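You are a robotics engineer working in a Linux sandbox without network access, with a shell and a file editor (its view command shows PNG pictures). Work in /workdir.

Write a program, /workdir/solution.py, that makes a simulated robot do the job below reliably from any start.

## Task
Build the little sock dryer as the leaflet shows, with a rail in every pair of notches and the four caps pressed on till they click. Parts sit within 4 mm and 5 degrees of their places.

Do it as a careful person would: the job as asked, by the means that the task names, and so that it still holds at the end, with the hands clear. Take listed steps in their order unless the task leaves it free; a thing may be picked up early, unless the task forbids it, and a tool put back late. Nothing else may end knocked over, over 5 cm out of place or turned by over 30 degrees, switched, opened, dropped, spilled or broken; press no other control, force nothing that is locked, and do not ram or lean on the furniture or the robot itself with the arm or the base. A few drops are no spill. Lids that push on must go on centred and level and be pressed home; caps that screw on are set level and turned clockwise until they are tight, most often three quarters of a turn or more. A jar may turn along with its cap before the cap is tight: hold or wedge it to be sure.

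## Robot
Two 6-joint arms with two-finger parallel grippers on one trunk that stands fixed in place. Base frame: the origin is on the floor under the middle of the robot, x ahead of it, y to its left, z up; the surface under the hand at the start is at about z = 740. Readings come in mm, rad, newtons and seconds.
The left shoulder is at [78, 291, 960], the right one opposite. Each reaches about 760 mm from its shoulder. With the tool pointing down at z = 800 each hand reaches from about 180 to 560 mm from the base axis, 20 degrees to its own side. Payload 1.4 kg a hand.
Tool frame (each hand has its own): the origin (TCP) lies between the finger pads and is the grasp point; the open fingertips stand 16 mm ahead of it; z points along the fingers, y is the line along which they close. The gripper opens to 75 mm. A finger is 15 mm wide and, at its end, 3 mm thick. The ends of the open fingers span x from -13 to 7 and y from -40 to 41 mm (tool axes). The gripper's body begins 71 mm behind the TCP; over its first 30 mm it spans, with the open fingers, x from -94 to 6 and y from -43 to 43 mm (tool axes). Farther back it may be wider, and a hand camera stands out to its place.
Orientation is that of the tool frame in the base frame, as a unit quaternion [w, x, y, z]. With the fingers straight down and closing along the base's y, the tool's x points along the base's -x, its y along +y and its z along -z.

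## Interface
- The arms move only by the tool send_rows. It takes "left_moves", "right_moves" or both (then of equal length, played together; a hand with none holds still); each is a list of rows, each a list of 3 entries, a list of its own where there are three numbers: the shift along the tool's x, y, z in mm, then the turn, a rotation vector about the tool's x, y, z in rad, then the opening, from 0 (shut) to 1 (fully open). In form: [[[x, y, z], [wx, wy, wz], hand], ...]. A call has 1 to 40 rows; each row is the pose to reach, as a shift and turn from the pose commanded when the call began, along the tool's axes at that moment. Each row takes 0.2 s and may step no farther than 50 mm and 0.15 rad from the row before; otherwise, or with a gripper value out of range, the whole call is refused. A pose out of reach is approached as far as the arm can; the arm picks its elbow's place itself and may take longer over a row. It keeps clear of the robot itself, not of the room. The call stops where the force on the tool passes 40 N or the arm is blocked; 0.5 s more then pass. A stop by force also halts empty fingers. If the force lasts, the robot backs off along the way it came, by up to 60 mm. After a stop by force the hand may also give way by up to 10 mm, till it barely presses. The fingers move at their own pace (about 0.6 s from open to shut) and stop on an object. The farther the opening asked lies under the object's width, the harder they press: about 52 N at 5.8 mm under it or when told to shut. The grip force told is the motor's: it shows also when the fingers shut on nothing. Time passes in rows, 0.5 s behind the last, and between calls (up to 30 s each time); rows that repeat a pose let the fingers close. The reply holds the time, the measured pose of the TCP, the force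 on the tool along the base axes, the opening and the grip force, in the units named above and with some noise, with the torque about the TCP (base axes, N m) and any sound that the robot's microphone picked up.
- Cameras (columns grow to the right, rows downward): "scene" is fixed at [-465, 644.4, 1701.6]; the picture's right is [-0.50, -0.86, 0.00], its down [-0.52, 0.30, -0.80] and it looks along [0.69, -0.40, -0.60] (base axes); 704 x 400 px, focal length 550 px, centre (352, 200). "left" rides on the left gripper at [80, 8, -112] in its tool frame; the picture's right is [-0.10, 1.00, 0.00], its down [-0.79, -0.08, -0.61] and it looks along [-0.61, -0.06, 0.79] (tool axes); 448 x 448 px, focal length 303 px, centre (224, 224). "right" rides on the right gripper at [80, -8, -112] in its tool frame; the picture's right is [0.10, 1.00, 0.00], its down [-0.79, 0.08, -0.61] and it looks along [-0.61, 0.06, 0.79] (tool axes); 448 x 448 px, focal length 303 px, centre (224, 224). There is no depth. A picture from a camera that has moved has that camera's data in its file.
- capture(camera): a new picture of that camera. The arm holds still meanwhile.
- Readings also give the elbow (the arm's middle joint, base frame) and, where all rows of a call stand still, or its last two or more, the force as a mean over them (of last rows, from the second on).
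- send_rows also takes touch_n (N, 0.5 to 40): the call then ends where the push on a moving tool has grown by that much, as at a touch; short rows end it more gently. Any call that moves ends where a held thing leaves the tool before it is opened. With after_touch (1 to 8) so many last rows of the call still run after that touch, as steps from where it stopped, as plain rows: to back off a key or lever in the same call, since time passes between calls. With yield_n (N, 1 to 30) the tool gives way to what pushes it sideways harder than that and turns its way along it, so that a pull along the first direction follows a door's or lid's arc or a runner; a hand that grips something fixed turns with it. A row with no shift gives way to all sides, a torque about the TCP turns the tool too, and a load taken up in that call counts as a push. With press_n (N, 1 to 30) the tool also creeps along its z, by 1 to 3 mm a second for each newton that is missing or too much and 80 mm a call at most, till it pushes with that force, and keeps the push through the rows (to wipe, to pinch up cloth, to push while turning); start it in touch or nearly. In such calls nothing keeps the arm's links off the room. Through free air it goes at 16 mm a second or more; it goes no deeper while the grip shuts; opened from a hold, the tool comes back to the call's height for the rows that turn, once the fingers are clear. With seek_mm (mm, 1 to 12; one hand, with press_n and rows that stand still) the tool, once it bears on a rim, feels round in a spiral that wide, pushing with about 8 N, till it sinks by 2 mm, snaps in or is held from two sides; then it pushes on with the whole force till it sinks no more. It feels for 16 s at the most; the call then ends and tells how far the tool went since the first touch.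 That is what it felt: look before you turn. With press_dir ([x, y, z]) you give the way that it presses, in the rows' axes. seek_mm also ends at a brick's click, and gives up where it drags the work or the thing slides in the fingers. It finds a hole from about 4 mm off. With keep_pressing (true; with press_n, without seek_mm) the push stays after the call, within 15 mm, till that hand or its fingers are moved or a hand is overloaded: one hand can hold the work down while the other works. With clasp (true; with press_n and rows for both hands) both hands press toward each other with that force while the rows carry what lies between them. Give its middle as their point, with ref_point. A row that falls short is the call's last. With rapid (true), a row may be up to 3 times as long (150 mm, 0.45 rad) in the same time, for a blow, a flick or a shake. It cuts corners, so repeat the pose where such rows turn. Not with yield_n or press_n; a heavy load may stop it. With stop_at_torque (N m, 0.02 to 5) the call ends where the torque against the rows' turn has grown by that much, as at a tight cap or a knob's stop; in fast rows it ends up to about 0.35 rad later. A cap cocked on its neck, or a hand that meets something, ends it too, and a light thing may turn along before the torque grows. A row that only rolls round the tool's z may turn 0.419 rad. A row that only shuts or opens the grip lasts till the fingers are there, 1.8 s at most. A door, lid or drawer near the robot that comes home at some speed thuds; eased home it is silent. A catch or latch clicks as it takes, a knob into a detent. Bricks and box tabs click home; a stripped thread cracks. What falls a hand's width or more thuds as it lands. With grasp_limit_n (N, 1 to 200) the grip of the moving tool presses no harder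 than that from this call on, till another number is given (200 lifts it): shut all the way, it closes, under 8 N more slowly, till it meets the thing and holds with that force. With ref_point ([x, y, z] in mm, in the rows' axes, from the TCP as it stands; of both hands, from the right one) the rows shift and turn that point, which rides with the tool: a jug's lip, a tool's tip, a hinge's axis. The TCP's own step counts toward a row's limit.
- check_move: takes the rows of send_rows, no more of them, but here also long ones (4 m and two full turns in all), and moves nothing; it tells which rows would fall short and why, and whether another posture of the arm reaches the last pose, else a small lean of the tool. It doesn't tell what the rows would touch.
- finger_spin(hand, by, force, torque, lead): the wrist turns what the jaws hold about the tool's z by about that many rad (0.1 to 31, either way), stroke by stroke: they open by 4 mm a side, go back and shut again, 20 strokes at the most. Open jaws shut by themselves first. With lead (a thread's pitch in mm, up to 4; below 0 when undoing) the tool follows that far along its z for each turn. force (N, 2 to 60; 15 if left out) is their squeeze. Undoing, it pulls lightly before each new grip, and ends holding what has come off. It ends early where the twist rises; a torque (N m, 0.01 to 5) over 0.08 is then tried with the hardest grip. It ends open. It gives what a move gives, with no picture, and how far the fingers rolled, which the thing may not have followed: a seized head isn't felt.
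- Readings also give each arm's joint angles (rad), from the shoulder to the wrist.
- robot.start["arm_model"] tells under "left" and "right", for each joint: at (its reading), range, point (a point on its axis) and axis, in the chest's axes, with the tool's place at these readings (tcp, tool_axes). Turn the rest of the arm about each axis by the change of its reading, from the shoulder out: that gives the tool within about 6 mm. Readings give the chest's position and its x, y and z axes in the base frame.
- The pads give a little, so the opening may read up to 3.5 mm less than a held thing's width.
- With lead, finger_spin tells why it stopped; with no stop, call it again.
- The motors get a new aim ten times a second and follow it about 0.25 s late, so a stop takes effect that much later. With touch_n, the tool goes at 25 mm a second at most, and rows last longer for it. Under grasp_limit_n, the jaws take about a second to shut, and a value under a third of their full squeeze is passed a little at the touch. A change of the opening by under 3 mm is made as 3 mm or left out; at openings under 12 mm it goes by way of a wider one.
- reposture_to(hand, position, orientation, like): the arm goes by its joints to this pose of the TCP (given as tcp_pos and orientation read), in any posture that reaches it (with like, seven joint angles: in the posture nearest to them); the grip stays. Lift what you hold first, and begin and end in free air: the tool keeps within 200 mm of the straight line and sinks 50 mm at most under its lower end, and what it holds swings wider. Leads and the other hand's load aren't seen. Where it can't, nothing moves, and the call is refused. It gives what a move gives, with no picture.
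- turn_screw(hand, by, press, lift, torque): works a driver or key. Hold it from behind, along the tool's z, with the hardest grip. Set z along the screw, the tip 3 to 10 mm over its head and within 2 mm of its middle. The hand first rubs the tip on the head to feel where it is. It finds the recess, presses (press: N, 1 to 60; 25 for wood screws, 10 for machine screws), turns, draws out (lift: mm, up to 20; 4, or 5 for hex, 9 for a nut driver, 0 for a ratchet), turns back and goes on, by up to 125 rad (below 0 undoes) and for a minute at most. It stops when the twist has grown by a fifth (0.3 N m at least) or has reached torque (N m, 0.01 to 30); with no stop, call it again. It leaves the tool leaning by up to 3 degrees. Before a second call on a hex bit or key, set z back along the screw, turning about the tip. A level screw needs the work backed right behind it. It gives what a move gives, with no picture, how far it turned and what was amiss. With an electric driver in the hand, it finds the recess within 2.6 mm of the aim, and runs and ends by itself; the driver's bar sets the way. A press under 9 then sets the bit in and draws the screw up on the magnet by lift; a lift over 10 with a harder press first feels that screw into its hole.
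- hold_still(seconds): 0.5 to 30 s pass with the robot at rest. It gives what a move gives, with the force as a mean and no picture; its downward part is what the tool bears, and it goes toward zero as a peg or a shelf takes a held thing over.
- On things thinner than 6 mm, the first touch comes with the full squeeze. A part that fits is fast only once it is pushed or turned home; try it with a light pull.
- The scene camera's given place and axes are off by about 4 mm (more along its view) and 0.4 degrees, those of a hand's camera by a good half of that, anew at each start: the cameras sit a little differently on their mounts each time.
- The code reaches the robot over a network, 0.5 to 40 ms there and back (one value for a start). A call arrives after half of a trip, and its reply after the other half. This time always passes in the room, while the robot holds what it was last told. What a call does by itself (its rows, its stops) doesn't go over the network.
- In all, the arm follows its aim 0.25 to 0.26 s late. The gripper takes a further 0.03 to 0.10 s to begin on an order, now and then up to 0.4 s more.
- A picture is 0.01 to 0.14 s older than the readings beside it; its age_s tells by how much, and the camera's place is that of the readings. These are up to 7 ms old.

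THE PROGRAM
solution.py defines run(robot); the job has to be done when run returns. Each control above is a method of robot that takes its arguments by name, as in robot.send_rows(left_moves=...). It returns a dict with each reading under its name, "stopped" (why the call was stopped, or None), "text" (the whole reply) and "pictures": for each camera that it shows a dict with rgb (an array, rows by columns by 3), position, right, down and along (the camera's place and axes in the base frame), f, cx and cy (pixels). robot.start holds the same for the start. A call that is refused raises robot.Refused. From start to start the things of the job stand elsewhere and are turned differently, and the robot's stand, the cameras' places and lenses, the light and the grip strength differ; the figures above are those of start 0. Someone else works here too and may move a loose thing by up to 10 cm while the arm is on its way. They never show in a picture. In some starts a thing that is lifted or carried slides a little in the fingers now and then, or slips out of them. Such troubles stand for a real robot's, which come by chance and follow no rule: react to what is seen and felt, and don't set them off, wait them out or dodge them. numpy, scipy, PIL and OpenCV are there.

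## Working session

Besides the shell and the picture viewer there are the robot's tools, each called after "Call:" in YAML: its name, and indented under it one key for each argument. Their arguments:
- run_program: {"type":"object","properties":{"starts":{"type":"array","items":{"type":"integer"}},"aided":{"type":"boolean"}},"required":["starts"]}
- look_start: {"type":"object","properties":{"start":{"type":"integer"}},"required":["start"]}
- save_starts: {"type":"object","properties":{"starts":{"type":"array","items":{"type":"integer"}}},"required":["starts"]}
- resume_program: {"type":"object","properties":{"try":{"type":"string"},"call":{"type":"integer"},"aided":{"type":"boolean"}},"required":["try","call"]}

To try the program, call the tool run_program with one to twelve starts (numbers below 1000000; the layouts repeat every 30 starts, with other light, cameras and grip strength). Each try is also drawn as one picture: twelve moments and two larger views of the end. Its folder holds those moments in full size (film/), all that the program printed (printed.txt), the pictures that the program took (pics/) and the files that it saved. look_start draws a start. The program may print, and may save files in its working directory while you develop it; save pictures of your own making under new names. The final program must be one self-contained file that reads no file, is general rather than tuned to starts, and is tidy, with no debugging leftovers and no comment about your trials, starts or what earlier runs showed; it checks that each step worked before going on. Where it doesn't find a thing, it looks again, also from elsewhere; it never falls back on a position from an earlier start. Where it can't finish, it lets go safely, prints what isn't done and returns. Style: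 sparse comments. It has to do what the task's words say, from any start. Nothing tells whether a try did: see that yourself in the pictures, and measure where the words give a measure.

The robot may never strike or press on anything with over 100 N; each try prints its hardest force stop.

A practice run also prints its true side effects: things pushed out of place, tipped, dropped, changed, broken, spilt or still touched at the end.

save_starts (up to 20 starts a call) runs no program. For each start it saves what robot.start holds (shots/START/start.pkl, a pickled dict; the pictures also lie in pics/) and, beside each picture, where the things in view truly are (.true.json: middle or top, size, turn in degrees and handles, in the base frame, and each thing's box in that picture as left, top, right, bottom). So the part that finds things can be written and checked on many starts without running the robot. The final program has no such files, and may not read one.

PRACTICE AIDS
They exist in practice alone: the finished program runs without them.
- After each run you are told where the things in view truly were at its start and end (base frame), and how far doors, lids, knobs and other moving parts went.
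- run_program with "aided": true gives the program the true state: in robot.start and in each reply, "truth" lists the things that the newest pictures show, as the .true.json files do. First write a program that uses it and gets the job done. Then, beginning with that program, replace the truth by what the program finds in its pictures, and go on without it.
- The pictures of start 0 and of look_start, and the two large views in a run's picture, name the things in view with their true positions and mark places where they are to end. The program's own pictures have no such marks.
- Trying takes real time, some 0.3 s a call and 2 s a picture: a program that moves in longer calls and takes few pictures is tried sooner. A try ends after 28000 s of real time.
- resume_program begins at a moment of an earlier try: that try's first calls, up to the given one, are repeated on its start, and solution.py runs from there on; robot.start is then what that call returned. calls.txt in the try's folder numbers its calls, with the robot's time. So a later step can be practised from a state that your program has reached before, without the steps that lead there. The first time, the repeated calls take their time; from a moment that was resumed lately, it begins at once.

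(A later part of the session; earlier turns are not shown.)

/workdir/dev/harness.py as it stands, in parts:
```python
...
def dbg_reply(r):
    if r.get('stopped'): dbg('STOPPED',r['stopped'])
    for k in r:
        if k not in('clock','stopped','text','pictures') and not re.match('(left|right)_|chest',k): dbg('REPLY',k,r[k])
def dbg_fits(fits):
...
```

View /workdir/runs/014_start15/film.png

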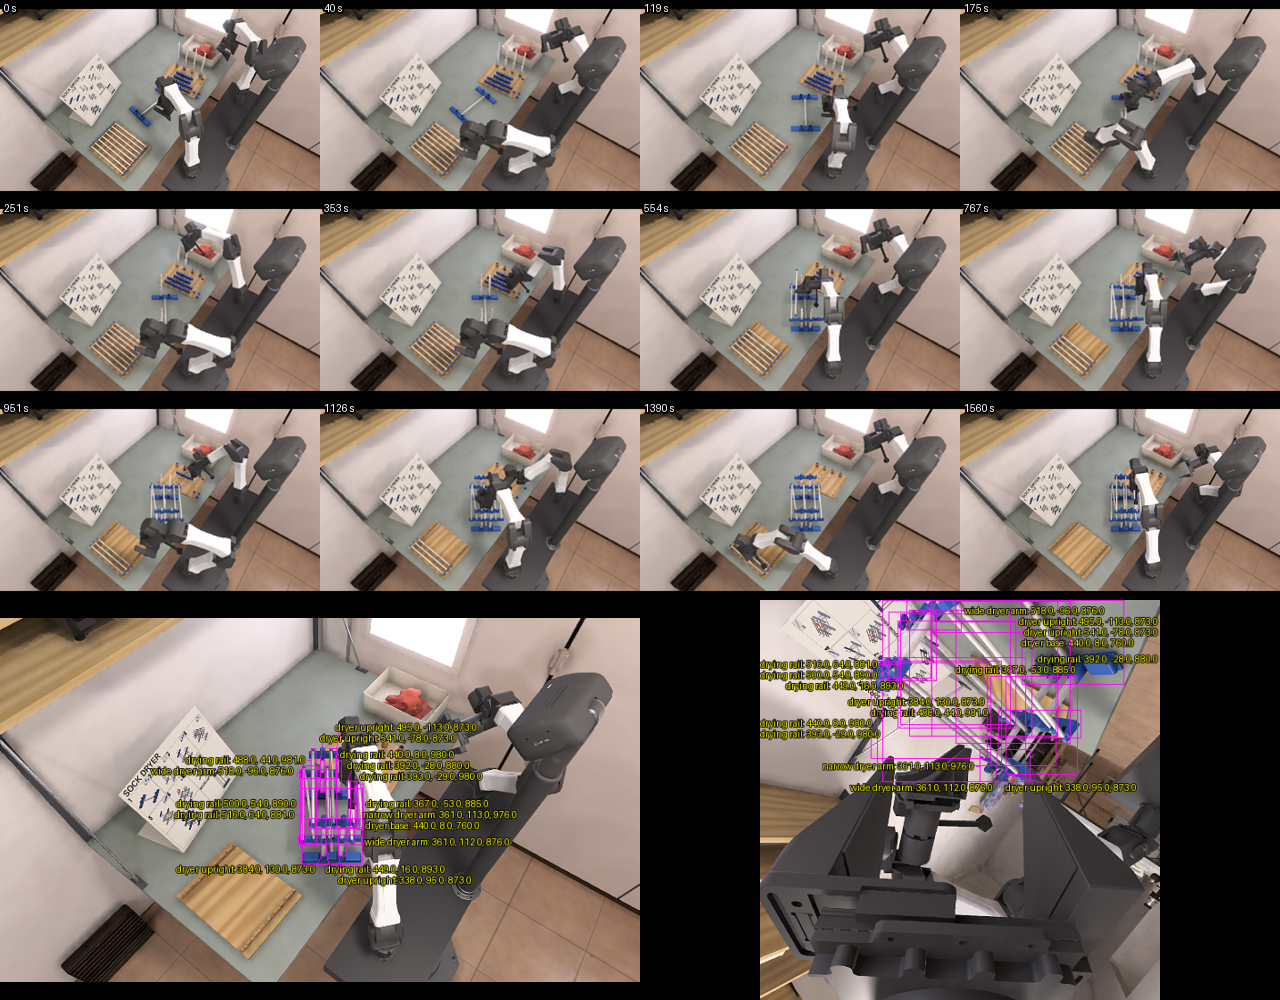

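```bash
cd /workdir; grep -n -E "CHECKPOINT|MOVE|TROUBLE|FORCED|STOPPED|REPLY|STUCK|DROPPED" runs/014_start15/log.txt | cut -c1-170
```

```text
2:[2] REPLY left joints allow a turn about the tool's z of [2.793, -1.571]
4:[3] REPLY left joints allow a turn about the tool's z of [2.269, -2.269]
6:[5] REPLY right joints allow a turn about the tool's z of [2.967, -1.396]
8:[6] REPLY right joints allow a turn about the tool's z of [2.269, -2.269]
10:[7] REPLY left joints allow a turn about the tool's z of [2.269, -2.269]
12:[9] REPLY left joints allow a turn about the tool's z of [1.571, -1.745]
14:[11] REPLY left joints allow a turn about the tool's z of [1.92, -1.92]
16:[13] REPLY left joints allow a turn about the tool's z of [2.269, -2.269]
18:[15] REPLY left joints allow a turn about the tool's z of [2.269, -2.269]
20:[16] REPLY right joints allow a turn about the tool's z of [2.269, -2.269]
22:[18] REPLY right joints allow a turn about the tool's z of [1.92, -1.92]
24:[20] REPLY right joints allow a turn about the tool's z of [1.745, -1.745]
26:[22] REPLY right joints allow a turn about the tool's z of [2.269, -2.269]
28:[24] REPLY right joints allow a turn about the tool's z of [2.269, -2.269]
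73:[25] REPLY left joints allow a turn about the tool's z of [2.269, -2.269]
75:[26] REPLY left joints allow a turn about the tool's z of [0.175, -0.698]
77:[28] REPLY left joints allow a turn about the tool's z of [0.175, -0.873]
78:[29] REPLY left joints allow a turn about the tool's z of [0.175, -0.873]
79:[30] REPLY left joints allow a turn about the tool's z of [0.175, -1.047]
80:[31] REPLY left joints allow a turn about the tool's z of [0.175, -0.873]
82:[32] REPLY left joints allow a turn about the tool's z of [0.175, -0.873]
84:[33] REPLY left joints allow a turn about the tool's z of [1.396, -2.793]
85:[34] REPLY left joints allow a turn about the tool's z of [1.396, -2.793]
87:[35] REPLY left joints allow a turn about the tool's z of [1.396, -2.793]
88:[36] REPLY left joints allow a turn about the tool's z of [1.396, -2.793]
89:[37] REPLY left joints allow a turn about the tool's z of [1.396, -2.793]
90:[38] REPLY left joints allow a turn about the tool's z of [1.396, -2.793]
92:[39] REPLY left joints allow a turn about the tool's z of [1.222, -3.142]
95:[41] REPLY left joints allow a turn about the tool's z of [3.84, -0.349]
99:[42] CHECKPOINT upright clock 112 real 129 cpu 46
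100:[42] MOVE right up0  cost 2.4 w 13 tilt 40>40 at [ -0.8   3.1 197.9] to [383.2 132.3 748. ]
101:[43] REPLY right joints allow a turn about the tool's z of [2.269, -2.269]
103:[44] REPLY right joints allow a turn about the tool's z of [2.094, -2.269]
105:[46] REPLY right joints allow a turn about the tool's z of [2.094, -2.094]
106:[47] REPLY right joints allow a turn about the tool's z of [2.094, -2.094]
108:[48] REPLY right joints allow a turn about the tool's z of [2.094, -2.094]
110:[49] REPLY right joints allow a turn about the tool's z of [2.094, -2.094]
112:[50] REPLY left joints allow a turn about the tool's z of [2.269, -2.269]
114:[51] REPLY right joints allow a turn about the tool's z of [2.094, -2.094]
115:[52] REPLY right joints allow a turn about the tool's z of [2.094, -2.094]
119:[54] REPLY left joints allow a turn about the tool's z of [2.793, -1.396]
123:[56] REPLY right joints allow a turn about the tool's z of [2.094, -2.094]
125:[57] REPLY right joints allow a turn about the tool's z of [2.094, -2.094]
126:[58] REPLY right joints allow a turn about the tool's z of [2.094, -2.094]
127:[59] REPLY right joints allow a turn about the tool's z of [2.094, -2.094]
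128:[60] REPLY right joints allow a turn about the tool's z of [2.094, -2.094]
129:[61] REPLY right joints allow a turn about the tool's z of [2.094, -2.094]
130:[62] REPLY right joints allow a turn about the tool's z of [2.094, -2.094]
132:[63] REPLY right joints allow a turn about the tool's z of [2.094, -2.094]
134:[64] REPLY right joints allow a turn about the tool's z of [2.094, -2.094]
136:[65] REPLY right joints allow a turn about the tool's z of [2.094, -2.094]
138:[66] REPLY right joints allow a turn about the tool's z of [2.094, -2.094]
140:[67] REPLY right joints allow a turn about the tool's z of [2.094, -2.094]
144:[69] REPLY right joints allow a turn about the tool's z of [2.094, -2.094]
145:[70] REPLY right joints allow a turn about the tool's z of [2.094, -2.094]
146:[71] REPLY right joints allow a turn about the tool's z of [2.094, -2.094]
151:[73] FORCED [ 1.   0.  -3.7  0.   0.1]
152:[73] CHECKPOINT upright clock 175 real 190 cpu 53
153:[73] MOVE right up1  cost 2.4 w 13 tilt 40>40 at [  0.8   3.1 197.9] to [541.5 -73.8 748.1]
155:[74] REPLY right joints allow a turn about the tool's z of [2.269, -1.92]
157:[76] REPLY right joints allow a turn about the tool's z of [2.269, -1.92]
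158:[77] REPLY right joints allow a turn about the tool's z of [2.269, -1.92]
159:[78] REPLY right joints allow a turn about the tool's z of [2.269, -1.92]
161:[79] REPLY right joints allow a turn about the tool's z of [2.269, -1.92]
163:[80] REPLY right joints allow a turn about the tool's z of [2.269, -1.92]
165:[81] REPLY right joints allow a turn about the tool's z of [2.094, -2.094]
166:[82] REPLY right joints allow a turn about the tool's z of [2.094, -2.094]
170:[84] REPLY left joints allow a turn about the tool's z of [4.014, -0.175]
174:[86] REPLY right joints allow a turn about the tool's z of [2.094, -2.094]
176:[87] REPLY right joints allow a turn about the tool's z of [2.094, -2.094]
178:[88] REPLY right joints allow a turn about the tool's z of [2.094, -2.094]
180:[89] REPLY right joints allow a turn about the tool's z of [2.094, -2.094]
182:[90] REPLY right joints allow a turn about the tool's z of [2.094, -2.094]
186:[92] REPLY right joints allow a turn about the tool's z of [2.094, -2.094]
187:[93] REPLY right joints allow a turn about the tool's z of [2.094, -2.094]
188:[94] REPLY right joints allow a turn about the tool's z of [2.094, -2.094]
193:[97] REPLY right joints allow a turn about the tool's z of [2.094, -2.094]
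195:[98] REPLY right joints allow a turn about the tool's z of [2.269, -1.92]
199:[99] CHECKPOINT upright clock 227 real 241 cpu 61
200:[99] MOVE right up2  cost 1.8 w 13 tilt 30>30 at [ -0.8   3.1 198.5] to [337.4  96.6 748. ]
201:[100] REPLY right joints allow a turn about the tool's z of [2.269, -1.92]
203:[101] REPLY left joints allow a turn about the tool's z of [2.269, -2.269]
205:[102] REPLY right joints allow a turn about the tool's z of [2.094, -1.92]
207:[104] REPLY right joints allow a turn about the tool's z of [2.094, -1.92]
208:[105] REPLY right joints allow a turn about the tool's z of [2.094, -1.92]
210:[106] REPLY right joints allow a turn about the tool's z of [2.094, -1.92]
212:[107] REPLY right joints allow a turn about the tool's z of [2.094, -1.92]
214:[108] REPLY right joints allow a turn about the tool's z of [2.094, -2.094]
215:[109] REPLY right joints allow a turn about the tool's z of [2.094, -2.094]
219:[111] REPLY left joints allow a turn about the tool's z of [3.316, -1.047]
223:[113] REPLY right joints allow a turn about the tool's z of [2.094, -2.094]
226:[114] REPLY right joints allow a turn about the tool's z of [2.094, -2.094]
228:[115] REPLY right joints allow a turn about the tool's z of [2.094, -2.094]
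230:[116] REPLY right joints allow a turn about the tool's z of [2.094, -2.094]
232:[117] REPLY right joints allow a turn about the tool's z of [2.094, -2.094]
234:[118] REPLY right joints allow a turn about the tool's z of [2.094, -2.094]
236:[119] REPLY right joints allow a turn about the tool's z of [2.094, -2.094]
240:[121] REPLY right joints allow a turn about the tool's z of [2.094, -2.094]
241:[122] REPLY right joints allow a turn about the tool's z of [2.094, -2.094]
242:[123] REPLY right joints allow a turn about the tool's z of [2.094, -2.094]
247:[125] CHECKPOINT upright clock 286 real 296 cpu 68
248:[125] MOVE right up3  cost 2.4 w 13 tilt 40>40 at [  0.8   3.1 197.9] to [ 495.7 -109.7  748.1]
250:[126] REPLY right joints allow a turn about the tool's z of [2.094, -1.92]
252:[128] REPLY right joints allow a turn about the tool's z of [2.094, -1.92]
253:[129] REPLY right joints allow a turn about the tool's z of [2.094, -1.92]
255:[130] REPLY right joints allow a turn about the tool's z of [2.094, -1.92]
257:[131] REPLY right joints allow a turn about the tool's z of [2.094, -1.92]
259:[132] REPLY right joints allow a turn about the tool's z of [2.094, -2.094]
260:[133] REPLY right joints allow a turn about the tool's z of [2.094, -2.094]
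264:[135] REPLY left joints allow a turn about the tool's z of [3.316, -0.698]
268:[137] REPLY right joints allow a turn about the tool's z of [2.094, -2.094]
271:[138] REPLY right joints allow a turn about the tool's z of [2.094, -2.094]
273:[139] REPLY right joints allow a turn about the tool's z of [2.094, -2.094]
275:[140] REPLY right joints allow a turn about the tool's z of [2.094, -2.094]
279:[142] REPLY right joints allow a turn about the tool's z of [2.094, -2.094]
280:[143] REPLY right joints allow a turn about the tool's z of [2.094, -2.094]
281:[144] REPLY right joints allow a turn about the tool's z of [2.094, -2.094]
286:[146] CHECKPOINT wide clock 331 real 339 cpu 75
287:[146] MOVE right wi0  cost 5.6 w 12 tilt 42>39 at [85.2  0.  21.3] to [359.9 114.9 861. ]
288:[147] REPLY right joints allow a turn about the tool's z of [2.094, -2.094]
290:[148] REPLY left joints allow a turn about the tool's z of [2.269, -2.269]
292:[149] REPLY right joints allow a turn about the tool's z of [2.094, -2.094]
294:[151] REPLY right joints allow a turn about the tool's z of [2.094, -2.094]
295:[152] REPLY right joints allow a turn about the tool's z of [2.094, -2.094]
296:[153] REPLY right joints allow a turn about the tool's z of [2.094, -2.094]
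297:[154] REPLY right joints allow a turn about the tool's z of [2.094, -2.094]
299:[155] REPLY right joints allow a turn about the tool's z of [2.094, -2.094]
301:[156] REPLY right joints allow a turn about the tool's z of [2.094, -2.094]
303:[157] REPLY right joints allow a turn about the tool's z of [1.745, -2.443]
304:[158] REPLY right joints allow a turn about the tool's z of [1.745, -2.443]
308:[160] REPLY left joints allow a turn about the tool's z of [2.618, -1.745]
312:[162] REPLY right joints allow a turn about the tool's z of [1.745, -2.443]
315:[163] REPLY right joints allow a turn about the tool's z of [1.745, -2.443]
317:[164] REPLY right joints allow a turn about the tool's z of [1.745, -2.443]
319:[165] REPLY right joints allow a turn about the tool's z of [1.745, -2.443]
321:[166] REPLY right joints allow a turn about the tool's z of [1.745, -2.443]
323:[167] REPLY right joints allow a turn about the tool's z of [1.745, -2.443]
325:[168] REPLY right joints allow a turn about the tool's z of [1.745, -2.443]
327:[169] REPLY right joints allow a turn about the tool's z of [1.745, -2.443]
329:[170] REPLY right joints allow a turn about the tool's z of [1.745, -2.443]
331:[171] REPLY right joints allow a turn about the tool's z of [1.745, -2.443]
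333:[172] REPLY right joints allow a turn about the tool's z of [1.745, -2.443]
335:[173] REPLY right joints allow a turn about the tool's z of [1.745, -1.571]
339:[175] REPLY right joints allow a turn about the tool's z of [1.745, -2.443]
340:[176] REPLY right joints allow a turn about the tool's z of [1.745, -2.443]
341:[177] REPLY right joints allow a turn about the tool's z of [1.745, -2.443]
346:[179] FORCED [-0.1 -0.5  1.4  0.4  3. ]
347:[179] CHECKPOINT wide clock 402 real 406 cpu 83
348:[179] MOVE right wi1  cost 5.5 w 12 tilt 48>48 at [64.6  0.  20.5] to [518.2 -92.3 862.6]
350:[180] REPLY left joints allow a turn about the tool's z of [2.269, -2.269]
352:[181] REPLY right joints allow a turn about the tool's z of [2.094, -2.269]
354:[183] REPLY right joints allow a turn about the tool's z of [2.094, -2.094]
355:[184] REPLY right joints allow a turn about the tool's z of [2.094, -2.094]
356:[185] REPLY right joints allow a turn about the tool's z of [2.094, -2.094]
358:[186] REPLY right joints allow a turn about the tool's z of [2.094, -2.094]
360:[187] REPLY right joints allow a turn about the tool's z of [2.094, -2.094]
362:[188] REPLY right joints allow a turn about the tool's z of [2.269, -1.745]
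366:[190] REPLY left joints allow a turn about the tool's z of [2.269, -1.745]
370:[192] REPLY right joints allow a turn about the tool's z of [2.269, -1.745]
372:[193] REPLY right joints allow a turn about the tool's z of [2.269, -1.745]
373:[194] REPLY right joints allow a turn about the tool's z of [2.269, -1.745]
374:[195] REPLY right joints allow a turn about the tool's z of [2.269, -1.745]
376:[196] REPLY right joints allow a turn about the tool's z of [2.269, -1.745]
378:[197] REPLY right joints allow a turn about the tool's z of [2.269, -1.745]
380:[198] REPLY right joints allow a turn about the tool's z of [2.269, -1.745]
382:[199] REPLY right joints allow a turn about the tool's z of [2.269, -1.745]
384:[200] REPLY right joints allow a turn about the tool's z of [2.269, -1.745]
386:[201] REPLY right joints allow a turn about the tool's z of [2.443, -1.745]
388:[202] REPLY right joints allow a turn about the tool's z of [2.443, -1.745]
390:[203] REPLY right joints allow a turn about the tool's z of [2.443, -1.745]
392:[204] REPLY right joints allow a turn about the tool's z of [2.443, -1.745]
394:[205] REPLY right joints allow a turn about the tool's z of [2.443, -1.745]
396:[206] REPLY right joints allow a turn about the tool's z of [2.443, -1.745]
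400:[208] REPLY right joints allow a turn about the tool's z of [2.269, -1.745]
401:[209] REPLY right joints allow a turn about the tool's z of [2.269, -1.745]
402:[210] REPLY right joints allow a turn about the tool's z of [2.443, -1.745]
408:[212] FORCED [ 3.2  1.6 97.2 -1.4  6. ]
409:[212] CHECKPOINT rail clock 468 real 487 cpu 90
410:[212] MOVE left ra7  cost 2.1 w 8 tilt 12>34 at [ 3.7 -0.   5.3] to [513.3  67.7 933.1]
411:[213] REPLY left joints allow a turn about the tool's z of [2.269, -1.745]
413:[214] REPLY left joints allow a turn about the tool's z of [1.92, -2.094]
415:[216] REPLY left joints allow a turn about the tool's z of [1.92, -2.094]
416:[217] REPLY left joints allow a turn about the tool's z of [1.92, -2.094]
418:[218] REPLY left joints allow a turn about the tool's z of [1.92, -2.094]
420:[219] REPLY left joints allow a turn about the tool's z of [1.92, -2.094]
422:[220] REPLY left joints allow a turn about the tool's z of [1.571, -2.618]
428:[223] REPLY right joints allow a turn about the tool's z of [2.443, -1.745]
430:[224] REPLY right joints allow a turn about the tool's z of [2.967, -1.222]
434:[226] REPLY left joints allow a turn about the tool's z of [1.571, -2.618]
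436:[227] REPLY left joints allow a turn about the tool's z of [1.571, -2.618]
438:[228] REPLY left joints allow a turn about the tool's z of [1.571, -2.618]
440:[229] REPLY left joints allow a turn about the tool's z of [1.571, -2.618]
< truncated lines 194-455 >
...8:[541] MOVE right ca1  cost 7.2 w 17 tilt 30>30 at [-1.9  6.9 18.4] to [340.7  99.1 989.6]
1070:[542] REPLY left joints allow a turn about the tool's z of [2.269, -2.269]
1071:[542] REPLY stops so far 1
1073:[543] REPLY right joints allow a turn about the tool's z of [1.222, -0.349]
1074:[543] REPLY stops so far 1
1076:[545] REPLY right joints allow a turn about the tool's z of [1.222, -2.967]
1077:[545] REPLY stops so far 1
1078:[546] REPLY right joints allow a turn about the tool's z of [1.396, -2.967]
1079:[546] REPLY stops so far 1
1080:[547] REPLY right joints allow a turn about the tool's z of [1.396, -2.967]
1081:[547] REPLY stops so far 1
1082:[548] REPLY right joints allow a turn about the tool's z of [1.396, -2.967]
1083:[548] REPLY stops so far 1
1085:[549] REPLY right joints allow a turn about the tool's z of [1.396, -2.967]
1086:[549] REPLY stops so far 1
1088:[550] REPLY right joints allow a turn about the tool's z of [1.396, -2.967]
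1089:[550] REPLY stops so far 1
1091:[551] REPLY right joints allow a turn about the tool's z of [1.92, -2.094]
1092:[551] REPLY stops so far 1
1093:[552] REPLY right joints allow a turn about the tool's z of [2.094, -2.094]
1094:[552] REPLY stops so far 1
1095:[553] REPLY right joints allow a turn about the tool's z of [2.094, -2.094]
1096:[553] REPLY stops so far 1
1100:[555] REPLY left joints allow a turn about the tool's z of [1.92, -2.443]
1101:[555] REPLY stops so far 1
1106:[557] REPLY left joints allow a turn about the tool's z of [2.269, -2.094]
1107:[557] REPLY stops so far 1
1111:[559] REPLY right joints allow a turn about the tool's z of [2.094, -2.094]
1112:[559] REPLY stops so far 1
1114:[560] REPLY right joints allow a turn about the tool's z of [2.094, -2.094]
1115:[560] REPLY stops so far 1
1117:[561] REPLY right joints allow a turn about the tool's z of [2.094, -2.094]
1118:[561] REPLY stops so far 1
1120:[562] REPLY right joints allow a turn about the tool's z of [2.094, -2.094]
1121:[562] REPLY stops so far 1
1123:[563] REPLY right joints allow a turn about the tool's z of [2.094, -0.524]
1124:[563] REPLY stops so far 1
1126:[564] REPLY right joints allow a turn about the tool's z of [2.094, -0.698]
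1127:[564] REPLY stops so far 1
1129:[565] REPLY right joints allow a turn about the tool's z of [2.094, -1.047]
1130:[565] REPLY heard snap
1131:[565] REPLY stops so far 1
1133:[566] REPLY right joints allow a turn about the tool's z of [2.094, -1.047]
1134:[566] REPLY stops so far 1
1136:[567] REPLY right joints allow a turn about the tool's z of [2.094, -1.047]
1137:[567] REPLY stops so far 1
1141:[569] REPLY right joints allow a turn about the tool's z of [2.094, -0.524]
1142:[569] REPLY stops so far 1
1143:[570] REPLY right joints allow a turn about the tool's z of [2.094, -0.524]
1144:[570] REPLY stops so far 1
1145:[571] REPLY right joints allow a turn about the tool's z of [2.094, -2.094]
1146:[571] REPLY stops so far 1
1151:[573] CHECKPOINT cap clock 1306 real 1405 cpu 224
1152:[573] MOVE right ca2  cost 11.2 w 17 tilt 30>30 at [ 4.2  7.3 19.6] to [ 495.8 -108.2  989.8]
1154:[574] REPLY left joints allow a turn about the tool's z of [2.269, -2.269]
1155:[574] REPLY stops so far 1
1157:[575] REPLY right joints allow a turn about the tool's z of [2.618, -1.745]
1158:[575] REPLY stops so far 1
1159:[576] REPLY right joints allow a turn about the tool's z of [0.0, -1.745]
1160:[576] REPLY stops so far 1
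1162:[578] REPLY right joints allow a turn about the tool's z of [2.443, -1.745]
1163:[578] REPLY stops so far 1
1164:[579] REPLY right joints allow a turn about the tool's z of [2.443, -1.745]
1165:[579] REPLY stops so far 1
1167:[580] REPLY right joints allow a turn about the tool's z of [2.443, -1.745]
1168:[580] REPLY stops so far 1
1170:[581] REPLY right joints allow a turn about the tool's z of [2.443, -1.745]
1171:[581] REPLY stops so far 1
1173:[582] REPLY right joints allow a turn about the tool's z of [1.745, -2.443]
1174:[582] REPLY stops so far 1
1175:[583] REPLY right joints allow a turn about the tool's z of [1.745, -2.443]
1176:[583] REPLY stops so far 1
1180:[585] REPLY left joints allow a turn about the tool's z of [0.524, -3.491]
1181:[585] REPLY stops so far 1
1185:[587] REPLY right joints allow a turn about the tool's z of [1.745, -2.269]
1186:[587] REPLY stops so far 1
1188:[588] REPLY right joints allow a turn about the tool's z of [1.745, -2.269]
1189:[588] REPLY stops so far 1
1191:[589] REPLY right joints allow a turn about the tool's z of [1.745, -2.269]
1192:[589] REPLY stops so far 1
1194:[590] REPLY right joints allow a turn about the tool's z of [1.745, -2.269]
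1195:[590] REPLY stops so far 1
1197:[591] REPLY right joints allow a turn about the tool's z of [1.745, -2.269]
1198:[591] REPLY stops so far 1
1200:[592] REPLY right joints allow a turn about the tool's z of [1.745, -1.222]
1201:[592] REPLY stops so far 1
1203:[593] REPLY right joints allow a turn about the tool's z of [1.745, -0.698]
1204:[593] REPLY heard snap
1205:[593] REPLY stops so far 1
1207:[594] REPLY right joints allow a turn about the tool's z of [1.745, -0.873]
1208:[594] REPLY stops so far 1
1210:[595] REPLY right joints allow a turn about the tool's z of [1.745, 0.0]
1211:[595] REPLY stops so far 1
1215:[597] REPLY right joints allow a turn about the tool's z of [1.745, -2.269]
1216:[597] REPLY stops so far 1
1217:[598] REPLY right joints allow a turn about the tool's z of [1.745, -2.269]
1218:[598] REPLY stops so far 1
1219:[599] REPLY right joints allow a turn about the tool's z of [1.745, -2.443]
1220:[599] REPLY stops so far 1
1225:[601] CHECKPOINT rail clock 1372 real 1503 cpu 232
1226:[601] MOVE left ra0  cost 2.1 w 8 tilt 28>28 at [4.7 1.2 4.3] to [485.8  49.3 979.8]
1227:[602] REPLY left joints allow a turn about the tool's z of [0.524, -3.491]
1228:[602] REPLY stops so far 1
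1230:[603] REPLY right joints allow a turn about the tool's z of [2.269, -2.269]
1231:[603] REPLY stops so far 1
1233:[604] REPLY left joints allow a turn about the tool's z of [1.571, -2.618]
1234:[604] REPLY stops so far 1
1236:[606] REPLY left joints allow a turn about the tool's z of [1.571, -2.618]
1237:[606] REPLY stops so far 1
1238:[607] REPLY left joints allow a turn about the tool's z of [1.571, -2.618]
1239:[607] REPLY stops so far 1
1240:[608] REPLY left joints allow a turn about the tool's z of [1.571, -2.618]
1241:[608] REPLY stops so far 1
1242:[609] REPLY left joints allow a turn about the tool's z of [1.571, -2.618]
1243:[609] REPLY stops so far 1
1244:[610] REPLY left joints allow a turn about the tool's z of [1.571, -2.618]
1245:[610] REPLY stops so far 1
1246:[611] REPLY left joints allow a turn about the tool's z of [1.571, -2.618]
1247:[611] REPLY stops so far 1
1248:[612] REPLY left joints allow a turn about the tool's z of [1.571, -2.618]
1249:[612] REPLY stops so far 1
1251:[613] REPLY left joints allow a turn about the tool's z of [1.571, -2.618]
1252:[613] REPLY stops so far 1
1254:[614] REPLY left joints allow a turn about the tool's z of [1.571, -2.618]
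1255:[614] REPLY stops so far 1
1257:[615] REPLY left joints allow a turn about the tool's z of [1.571, -2.443]
1258:[615] REPLY stops so far 1
1259:[616] REPLY left joints allow a turn about the tool's z of [1.571, -2.618]
1260:[616] REPLY stops so far 1
1261:[617] REPLY left joints allow a turn about the tool's z of [1.571, -2.443]
1262:[617] REPLY stops so far 1
1265:[619] REPLY right joints allow a turn about the tool's z of [2.269, -2.269]
1266:[619] REPLY stops so far 1
1268:[620] REPLY right joints allow a turn about the tool's z of [2.793, -1.396]
1269:[620] REPLY stops so far 1
1274:[622] REPLY right joints allow a turn about the tool's z of [3.84, -0.349]
1275:[622] REPLY stops so far 1
1279:[624] REPLY left joints allow a turn about the tool's z of [1.571, -2.618]
1280:[624] REPLY stops so far 1
1282:[625] REPLY left joints allow a turn about the tool's z of [1.571, -2.618]
1283:[625] REPLY stops so far 1
1284:[626] REPLY left joints allow a turn about the tool's z of [1.571, -2.443]
1285:[626] REPLY stops so far 1
1286:[627] REPLY left joints allow a turn about the tool's z of [1.571, -2.443]
1287:[627] REPLY stops so far 1
1288:[628] REPLY left joints allow a turn about the tool's z of [1.571, -2.443]
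1289:[628] REPLY stops so far 1
1291:[629] REPLY left joints allow a turn about the tool's z of [1.571, -2.443]
1292:[629] REPLY stops so far 1
1294:[630] REPLY left joints allow a turn about the tool's z of [1.571, -2.443]
1295:[630] REPLY stops so far 1
1297:[631] REPLY left joints allow a turn about the tool's z of [1.571, -2.443]
1298:[631] REPLY stops so far 1
1300:[632] REPLY left joints allow a turn about the tool's z of [1.571, -2.443]
1301:[632] REPLY stops so far 1
1303:[633] REPLY left joints allow a turn about the tool's z of [1.571, -2.443]
1304:[633] REPLY stops so far 1
1308:[635] REPLY left joints allow a turn about the tool's z of [1.571, -2.618]
1309:[635] REPLY stops so far 1
1310:[636] REPLY left joints allow a turn about the tool's z of [1.571, -2.618]
1311:[636] REPLY stops so far 1
1312:[637] REPLY left joints allow a turn about the tool's z of [1.571, -2.443]
1313:[637] REPLY stops so far 1
1318:[639] CHECKPOINT rail clock 1444 real 1586 cpu 246
1319:[639] MOVE left ra1  cost 2.0 w 8 tilt 28>28 at [4.7 1.2 4.3] to [439.9  13.1 980. ]
1321:[640] REPLY left joints allow a turn about the tool's z of [1.571, -2.618]
1322:[640] REPLY stops so far 1
1324:[642] REPLY left joints allow a turn about the tool's z of [1.571, -2.618]
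1325:[642] REPLY stops so far 1
1326:[643] REPLY left joints allow a turn about the tool's z of [1.571, -2.618]
1327:[643] REPLY stops so far 1
1328:[644] REPLY left joints allow a turn about the tool's z of [1.571, -2.443]
1329:[644] REPLY stops so far 1
1330:[645] REPLY left joints allow a turn about the tool's z of [1.571, -2.618]
1331:[645] REPLY stops so far 1
1332:[646] REPLY left joints allow a turn about the tool's z of [1.571, -2.618]
1333:[646] REPLY stops so far 1
1334:[647] REPLY left joints allow a turn about the tool's z of [1.571, -2.618]
1335:[647] REPLY stops so far 1
1336:[648] REPLY left joints allow a turn about the tool's z of [1.571, -2.443]
1337:[648] REPLY stops so far 1
1339:[649] REPLY left joints allow a turn about the tool's z of [1.571, -2.443]
1340:[649] REPLY stops so far 1
1342:[650] REPLY left joints allow a turn about the tool's z of [1.571, -2.443]
1343:[650] REPLY stops so far 1
1345:[651] REPLY left joints allow a turn about the tool's z of [1.745, -2.443]
1346:[651] REPLY stops so far 1
1347:[652] REPLY left joints allow a turn about the tool's z of [1.745, -2.443]
1348:[652] REPLY stops so far 1
1349:[653] REPLY left joints allow a turn about the tool's z of [1.745, -2.443]
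1350:[653] REPLY stops so far 1
1356:[656] REPLY left joints allow a turn about the tool's z of [1.745, -2.443]
1357:[656] REPLY stops so far 1
1359:[657] REPLY left joints allow a turn about the tool's z of [1.745, -2.443]
1360:[657] REPLY stops so far 1
1361:[658] REPLY left joints allow a turn about the tool's z of [1.745, -2.443]
1362:[658] REPLY stops so far 1
1364:[659] REPLY left joints allow a turn about the tool's z of [1.745, -2.443]
1365:[659] REPLY stops so far 1
1367:[660] REPLY left joints allow a turn about the tool's z of [1.745, -2.443]
1368:[660] REPLY stops so far 1
1370:[661] REPLY left joints allow a turn about the tool's z of [1.745, -2.443]
1371:[661] REPLY stops so far 1
1373:[662] REPLY left joints allow a turn about the tool's z of [1.745, -2.443]
1374:[662] REPLY stops so far 1
1376:[663] REPLY left joints allow a turn about the tool's z of [1.745, -2.443]
1377:[663] REPLY stops so far 1
1381:[665] REPLY left joints allow a turn about the tool's z of [1.745, -2.443]
1382:[665] REPLY stops so far 1
1383:[666] REPLY left joints allow a turn about the tool's z of [1.745, -2.443]
1384:[666] REPLY stops so far 1
1385:[667] REPLY left joints allow a turn about the tool's z of [1.745, -2.443]
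1386:[667] REPLY stops so far 1
1391:[669] FORCED [-0.1  0.2  3.8  0.2  0.7]
1392:[669] CHECKPOINT rail clock 1497 real 1665 cpu 255
1393:[669] MOVE left ra2  cost 1.8 w 8 tilt 28>24 at [ 4.7 -0.   4.5] to [391.9 -24.  980.1]
1395:[670] REPLY left joints allow a turn about the tool's z of [1.571, -2.443]
1396:[670] REPLY stops so far 1
1398:[672] REPLY left joints allow a turn about the tool's z of [1.571, -2.443]
1399:[672] REPLY stops so far 1
1400:[673] REPLY left joints allow a turn about the tool's z of [1.745, -2.443]
1401:[673] REPLY stops so far 1
1402:[674] REPLY left joints allow a turn about the tool's z of [1.571, -2.443]
1403:[674] REPLY stops so far 1
1404:[675] REPLY left joints allow a turn about the tool's z of [1.571, -2.443]
1405:[675] REPLY stops so far 1
1406:[676] REPLY left joints allow a turn about the tool's z of [1.571, -2.443]
1407:[676] REPLY stops so far 1
1408:[677] REPLY left joints allow a turn about the tool's z of [1.571, -2.443]
1409:[677] REPLY stops so far 1
1410:[678] REPLY left joints allow a turn about the tool's z of [1.745, -2.443]
1411:[678] REPLY stops so far 1
1413:[679] REPLY left joints allow a turn about the tool's z of [1.745, -2.443]
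1414:[679] REPLY stops so far 1
1416:[680] REPLY left joints allow a turn about the tool's z of [1.745, -2.443]
1417:[680] REPLY stops so far 1
1419:[681] REPLY right joints allow a turn about the tool's z of [2.269, -2.269]
1420:[681] REPLY stops so far 1
1422:[682] REPLY left joints allow a turn about the tool's z of [1.92, -2.269]
1423:[682] REPLY stops so far 1
1424:[683] REPLY left joints allow a turn about the tool's z of [1.92, -2.269]
1425:[683] REPLY stops so far 1
1429:[685] REPLY right joints allow a turn about the tool's z of [4.189, -0.175]
1430:[685] REPLY stops so far 1
1434:[687] REPLY left joints allow a turn about the tool's z of [1.92, -2.269]
1435:[687] REPLY stops so far 1
1437:[688] REPLY left joints allow a turn about the tool's z of [1.92, -2.269]
1438:[688] REPLY stops so far 1
1440:[689] REPLY left joints allow a turn about the tool's z of [1.92, -2.269]
1441:[689] REPLY stops so far 1
1443:[690] REPLY left joints allow a turn about the tool's z of [1.92, -2.269]
1444:[690] REPLY stops so far 1
1446:[691] REPLY left joints allow a turn about the tool's z of [1.92, -2.269]
1447:[691] REPLY stops so far 1
1449:[692] REPLY left joints allow a turn about the tool's z of [1.92, -2.269]
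1450:[692] REPLY stops so far 1
1452:[693] REPLY left joints allow a turn about the tool's z of [1.92, -2.269]
1453:[693] REPLY stops so far 1
1457:[695] REPLY left joints allow a turn about the tool's z of [1.92, -2.269]
1458:[695] REPLY stops so far 1
1459:[696] REPLY left joints allow a turn about the tool's z of [1.92, -2.269]
1460:[696] REPLY stops so far 1
1461:[697] REPLY left joints allow a turn about the tool's z of [1.92, -2.269]
1462:[697] REPLY stops so far 1
1467:[699] CHECKPOINT END clock 1559 real 1784 cpu 265
```

```bash
cd /workdir; sed -i "s/if k not in('clock','stopped','text','pictures') and not re.match('(left|right)_|chest',k)/if k not in('clock','stopped','text','pictures','stops so far') and not re.match('(left|right)(_| joints allow)|chest',k)/" dev/harness.py
sed -i '/joints allow a turn/d;/stops so far/d' runs/014_start*/log.txt
cat > dev/lg <<'E'
#!/bin/sh
# lg RUN START [from to] : overview or detail of a log
f=$(ls -d /workdir/runs/$1_start$2*/ | head -1)log.txt
if [ -z "$3" ]; then grep -E "MOVE|TROUBLE|FORCED|STOPPED|REPLY|STUCK|DROPPED|END|BAD|Error|NOTE" $f | cut -c1-${W:-130}
else awk -v a=$3 -v b=$4 '{n=substr($1,2)+0} n>=a&&n<=b' $f | grep -v -E "${X:-^$}" | sed 's/  */ /g' | cut -c1-${W:-130}; fi
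E
chmod +x dev/lg
dev/lg 014 15 | tail -n +9; dev/lg 014 0 | tail -n +5;  dev/lg 014 12 | tail -n +5
```

```text
[212] FORCED [ 3.2  1.6 97.2 -1.4  6. ]
[212] MOVE left ra7  cost 2.1 w 8 tilt 12>34 at [ 3.7 -0.   5.3] to [513.3  67.7 933.1]
[240] FORCED [ 5.2 16.4  0.1 -7.6  2.5]
[240] MOVE left ra6  cost 5.4 w 8 tilt 0>79 at [2.5 5.8 1.6] to [485.4  46.6 931.5]
[284] FORCED None
[284] MOVE left ra5  cost 3.0 w 8 tilt 12>57 at [3.7 3.8 3.8] to [437.6   9.8 928.6]
[319] FORCED [  7.3 -19.6   0.1   1.3  15.6]
[319] MOVE left ra4  cost 2.0 w 8 tilt 15>26 at [2.5 1.6 5.8] to [389.8 -26.5 925.7]
[357] FORCED [  9.2 -10.7  -5.2   0.6  18.6]
[357] MOVE left ra3  cost 1.8 w 8 tilt 15>19 at [ 2.5 -0.   6. ] to [362.  -47.4 923.8]
[388] FORCED [ -2.3  -0.1 -36.5  -1.   20.8]
[388] MOVE right na1  cost 4.8 w 12 tilt 30>28 at [60.2  0.  22.7] to [360.4 114.9 961.6]
[415] MOVE right na0  cost 4.8 w 12 tilt 30>30 at [60.2  0.  22.7] to [518.  -91.5 962.7]
[467] MOVE left ca3  cost 6.1 w 17 tilt 41>40 at [ 2.2  8.1 17.1] to [383.7 133.6 987.4]
[492] REPLY heard snap
[500] FORCED [0.4 3.4 2.6 0.  1.8]
[500] MOVE right ca0  cost 9.0 w 17 tilt 40>40 at [ 4.2  7.2 17.1] to [541.1 -76.  989.7]
[533] REPLY heard snap
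[534] STOPPED stopped in row 10 (right hand): the arm was blocked; the commanded pose is now the measured one
[534] REPLY stopped in row 10 (right hand) the arm was blocked; the commanded pose is now the measured one
[541] MOVE right ca1  cost 7.2 w 17 tilt 30>30 at [-1.9  6.9 18.4] to [340.7  99.1 989.6]
[565] REPLY heard snap
[573] MOVE right ca2  cost 11.2 w 17 tilt 30>30 at [ 4.2  7.3 19.6] to [ 495.8 -108.2  989.8]
[593] REPLY heard snap
[601] MOVE left ra0  cost 2.1 w 8 tilt 28>28 at [4.7 1.2 4.3] to [485.8  49.3 979.8]
[639] MOVE left ra1  cost 2.0 w 8 tilt 28>28 at [4.7 1.2 4.3] to [439.9  13.1 980. ]
[669] FORCED [-0.1  0.2  3.8  0.2  0.7]
[669] MOVE left ra2  cost 1.8 w 8 tilt 28>24 at [ 4.7 -0.   4.5] to [391.9 -24.  980.1]
[699] CHECKPOINT END clock 1559 real 1784 cpu 265
[198] MOVE left wi0  cost 14.9 w 10 tilt 46>45 at [104.2 -10.3  28.6] to [577.6 127.5 863.1]
[233] MOVE right wi1  cost 6.0 w 12 tilt 30>30 at [104.2   0.   22.7] to [321.7 172.6 863.6]
[279] FORCED None
[279] MOVE left ra5  cost 1.7 w 8 tilt 24>14 at [ 4.7 -1.2  4.3] to [432.8  54.4 915.3]
[297] TROUBLE the rail cannot be seen over its place
[297] TROUBLE there is no room to put the rail down
[297] TROUBLE there is no room to put the rail down
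[297] TROUBLE there is no room to put the rail down
[297] TROUBLE there is no room to put the rail down
[297] TROUBLE there is no room to put the rail down
[297] TROUBLE there is no room to put the rail down
[297] TROUBLE there is no room to put the rail down
[297] TROUBLE there is no room to put the rail down
[297] TROUBLE there is no room to put the rail down
    B=Builder(robot);B.build();checkpoint(B,'END')
[195] MOVE right wi0  cost 5.9 w 12 tilt 36>37 at [-84.7   0.   22. ] to [540.8  15.9 862. ]
[239] FORCED None
[239] MOVE right wi1  cost 6.1 w 12 tilt 48>47 at [-64.6   0.   20.5] to [348.5 191.9 862.8]
[267] STOPPED stopped in row 7 (right hand): the arm was blocked; the commanded pose is now the measured one
[267] REPLY stopped in row 7 (right hand) the arm was blocked; the commanded pose is now the measured one
[274] FORCED [ -1.4   0.1 100.4  -0.1   0.4]
[274] MOVE left ra2  cost 1.9 w 8 tilt 28>29 at [-4.7 -1.2  4.3] to [511.3 170.8 983.6]
[293] TROUBLE the rail cannot be seen over its place
[293] TROUBLE there is no room to put the rail down
[293] TROUBLE there is no room to put the rail down
[293] TROUBLE there is no room to put the rail down
[293] TROUBLE there is no room to put the rail down
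[293] TROUBLE there is no room to put the rail down
[293] TROUBLE there is no room to put the rail down
[293] TROUBLE there is no room to put the rail down
[293] TROUBLE there is no room to put the rail down
[293] TROUBLE there is no room to put the rail down
    B=Builder(robot);B.build();checkpoint(B,'END')
```

```bash
cd /workdir; X="see|travel|watch" dev/lg 014 15 146 212; echo; X="travel|watch" W=110 dev/lg 014 12 255 274
```

```text
[146] examine 0.46 [-0.1 -0.3 -0.6 0. 0.1]
[146] CHECKPOINT wide clock 331 real 339 cpu 75
[146] MOVE right wi0 cost 5.6 w 12 tilt 42>39 at [85.2 0. 21.3] to [359.9 114.9 861. ]
[154] take at [ 0.3 0.5 0.8 0.1 -0.6 0.1]
[155] gap 11.2 12.0
[159] doubt 1.04 misfit [ 5.6 -0.7 143.5 0.2 2. ]
[161] doubt 0.42 misfit [ 2.3 -0.5 143.9 0.1 1.4]
[162] hover [ -0.3 -0.4 139.4 0. 0.2]
[162] settle 0.67 [ -0.3 -0.4 139.4 0. 0.2]
[163] lower 139.4 -> 128.9 F 0 [ -0.8 -0.3 128.9 0. 0.1] f [1.9 3.9 1. ]
[164] lower 128.9 -> 106.8 F 0 [ -1.1 1. 106.8 -0.2 0.3] f [2.3 4.1 1.9]
[165] lower 106.8 -> 88.3 F 0 [-1.4 0. 88.3 0. 0.4] f [0.5 1. 1. ]
[166] lower 88.3 -> 71.8 F 0 [-3.4 -1.4 71.8 0.1 1. ] f [0.6 0.3 2.9]
[167] lower 71.8 -> 54.5 F 0 [-3.4 -1. 54.5 0. 0.9] f [ 0.5 -0.1 1.4]
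[168] lower 54.5 -> 37.7 F 0 [-3.1 -0.4 37.7 -0. 0.9] f [0.8 0.5 1.3]
[169] lower 37.7 -> 19.7 F 0 [-2.7 0.2 19.7 -0. 1. ] f [0.5 0.2 2. ]
[170] lower 19.7 -> 3.8 F 0 [-3.1 -0.8 3.8 -0.1 0.8] f [-1.1 -0.4 2.4]
[171] lower 3.8 -> 3.5 F 0 [-3.8 -0.8 3.5 -0.1 1. ] f [-1.8 -2.2 4. ]
[172] lower 3.5 -> 2.5 F 3 [-2.9 -0.6 2.5 -0. 0.8] f [-0.6 -0.7 5.5]
[173] lower 2.5 -> -4.8 F 8 [ 1.6 1.4 -4.8 -0. 0.4] f [ 0.8 -1.2 8. ]
[174] pressed [0.1 1.4 0.1 0.1 2.4]
[178] examine 0.86 [-1.5 -0.7 1.4 0.4 3.6]
[179] examine 0.39 [-0.1 -0.5 1.4 0.4 3. ]
[179] FORCED [-0.1 -0.5 1.4 0.4 3. ]
[179] CHECKPOINT wide clock 402 real 406 cpu 83
[179] MOVE right wi1 cost 5.5 w 12 tilt 48>48 at [64.6 0. 20.5] to [518.2 -92.3 862.6]
[185] take at [-1.9 -0.2 -1.4 0. 0.5 -0.1]
[186] gap 11.2 12.0
[189] doubt 0.88 misfit [ 6. 4.1 156.6 -1.2 1.1]
[191] doubt 0.45 misfit [ 4.2 4. 157.1 -1.1 0.8]
[192] hover [ 2.6 -0.5 136.9 -0.1 0.8]
[195] settle 0.93 [ 0.6 0.5 139.3 -0.2 0.2]
[196] lower 139.3 -> 130.9 F 0 [ -1.1 1.1 130.9 -0.2 0.3] f [-0.9 0.5 1.5]
[197] lower 130.9 -> 129.3 F 0 [ -0. 0.6 129.3 -0.1 0.1] f [1.3 0.2 0.8]
[198] lower 129.3 -> 109.6 F 0 [ -0.6 0.8 109.6 -0.2 0.2] f [ 0.7 -0.2 1.3]
[199] lower 109.6 -> 99.4 F 0 [-5.6 2.3 99.4 -0.1 2. ] f [0.1 0.9 2.4]
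[200] lower 99.4 -> 98.5 F 0 [-8.5 2.3 98.5 0. 3.1] f [-2.9 -1.9 5.9]
[201] lower 98.5 -> 98.6 F 3 [-3.5 2.1 98.6 -0.2 1.1] f [-3.4 -2. 1.6]
[202] lower 98.6 -> 96.0 F 8 [-1.8 0.1 96. 0.1 0.5] f [-1.7 -0.5 8.3]
[203] lower 96.0 -> 97.3 F 6 [-5.5 2.2 97.3 -0.1 1.8] f [-0.3 -0.3 8.5]
[204] lower 97.3 -> 91.3 F 10 [-0.8 0.6 91.3 -0.1 0.2] f [-0.9 -0.6 8.3]
[205] lower 91.3 -> 90.4 F 9 [-1.3 0.7 90.4 -0. 0.8] f [ 0.4 -0.5 12. ]
[206] lower 90.4 -> 89.2 F 10 [-0.4 0.3 89.2 -0. 0.6] f [-2.1 -1.6 11.4]
[207] pressed [-1.6 1.8 97.1 -0.9 5.1]
[211] examine 0.87 [ -2.3 0.4 102.2 -1.3 7.1]
[212] examine 0.79 [ 3.2 1.6 97.2 -1.4 6. ]
[212] FORCED [ 3.2 1.6 97.2 -1.4 6. ]
[212] CHECKPOINT rail clock 468 real 487 cpu 90
[212] MOVE left ra7 cost 2.1 w 8 tilt 12>34 at [ 3.7 -0. 5.3] to [513.3 67.7 933.1]

[256] see l ba0:0.97/557 bo0:0.85/218 up0:0.44/231 up1:0.93/499 up2:0.58/30 up3:0.92/481 wi0:1.00/93 wi1:0.91/
[256] doubt 0.38 misfit [ -4.5 -0.7 146.8 -0. 1. ]
[257] hover [ -0.8 -0.5 140.3 -0.1 0.3]
[258] settle 0.67 [ 0.6 -0.3 141.6 -0.1 0.1]
[259] lower 141.6 -> 128.8 F 0 [ 0.2 1. 128.8 0. 0.1] f [3.1 4.5 1.2]
[260] lower 128.8 -> 105.4 F 0 [ -0.5 -0.1 105.4 -0. 0.1] f [-0.8 -0.1 1.5]
[261] lower 105.4 -> 102.2 F 0 [ 9.9 0.2 102.2 -0.4 3.1] f [-1. -0.7 6.2]
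[262] lower 102.2 -> 102.2 F 0 [ 9.8 2.5 102.2 -0.2 3.3] f [ 0.6 -0.4 8.2]
[263] lower 102.2 -> 99.8 F 3 [ 2.3 1.1 99.8 0. 0.5] f [-3.1 -4.4 1.5]
[264] lower 99.8 -> 101.3 F 2 [ 5. 0.6 101.3 -0.1 1.2] f [1. 1.7 4. ]
[265] lower 101.3 -> 99.3 F 6 [ 3.6 -0.1 99.3 -0. 0.8] f [1.2 2.6 7.8]
[266] lower 99.3 -> 98.6 F 5 [ 3. -0.6 98.6 -0.1 0.8] f [0.7 2.8 8.6]
[267] STOPPED stopped in row 7 (right hand): the arm was blocked; the commanded pose is now the measured one
[267] REPLY stopped in row 7 (right hand) the arm was blocked; the commanded pose is now the measured one
[268] see l ba0:0.97/591 bo0:0.83/197 up0:0.45/183 up1:0.88/424 up2:0.83/97 up3:0.95/408 wi0:0.00/273 wi1:0.91
[268] pressed [ 2. 0.9 101.2 -0.2 1.6]
[273] see r tr0:0.84/324 up1:0.93/158 up3:0.72/231 wi1:0.85/437 ra0:0.88/212 ra1:0.81/222 ra2:0.80/234 ra3:0.7
[273] examine 0.81 [ 1.3 0.3 100. -0.1 0.6]
[274] see l ba0:0.93/586 bo0:0.86/200 up0:0.56/182 up1:0.37/424 up2:0.49/69 up3:0.17/408 wi0:0.00/369 wi1:0.93
[274] examine 0.41 [ -1.4 0.1 100.4 -0.1 0.4]
[274] FORCED [ -1.4 0.1 100.4 -0.1 0.4]
[274] CHECKPOINT rail clock 594 real 586 cpu 106
[274] MOVE left ra2 cost 1.9 w 8 tilt 28>29 at [-4.7 -1.2 4.3] to [511.3 170.8 983.6]
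```

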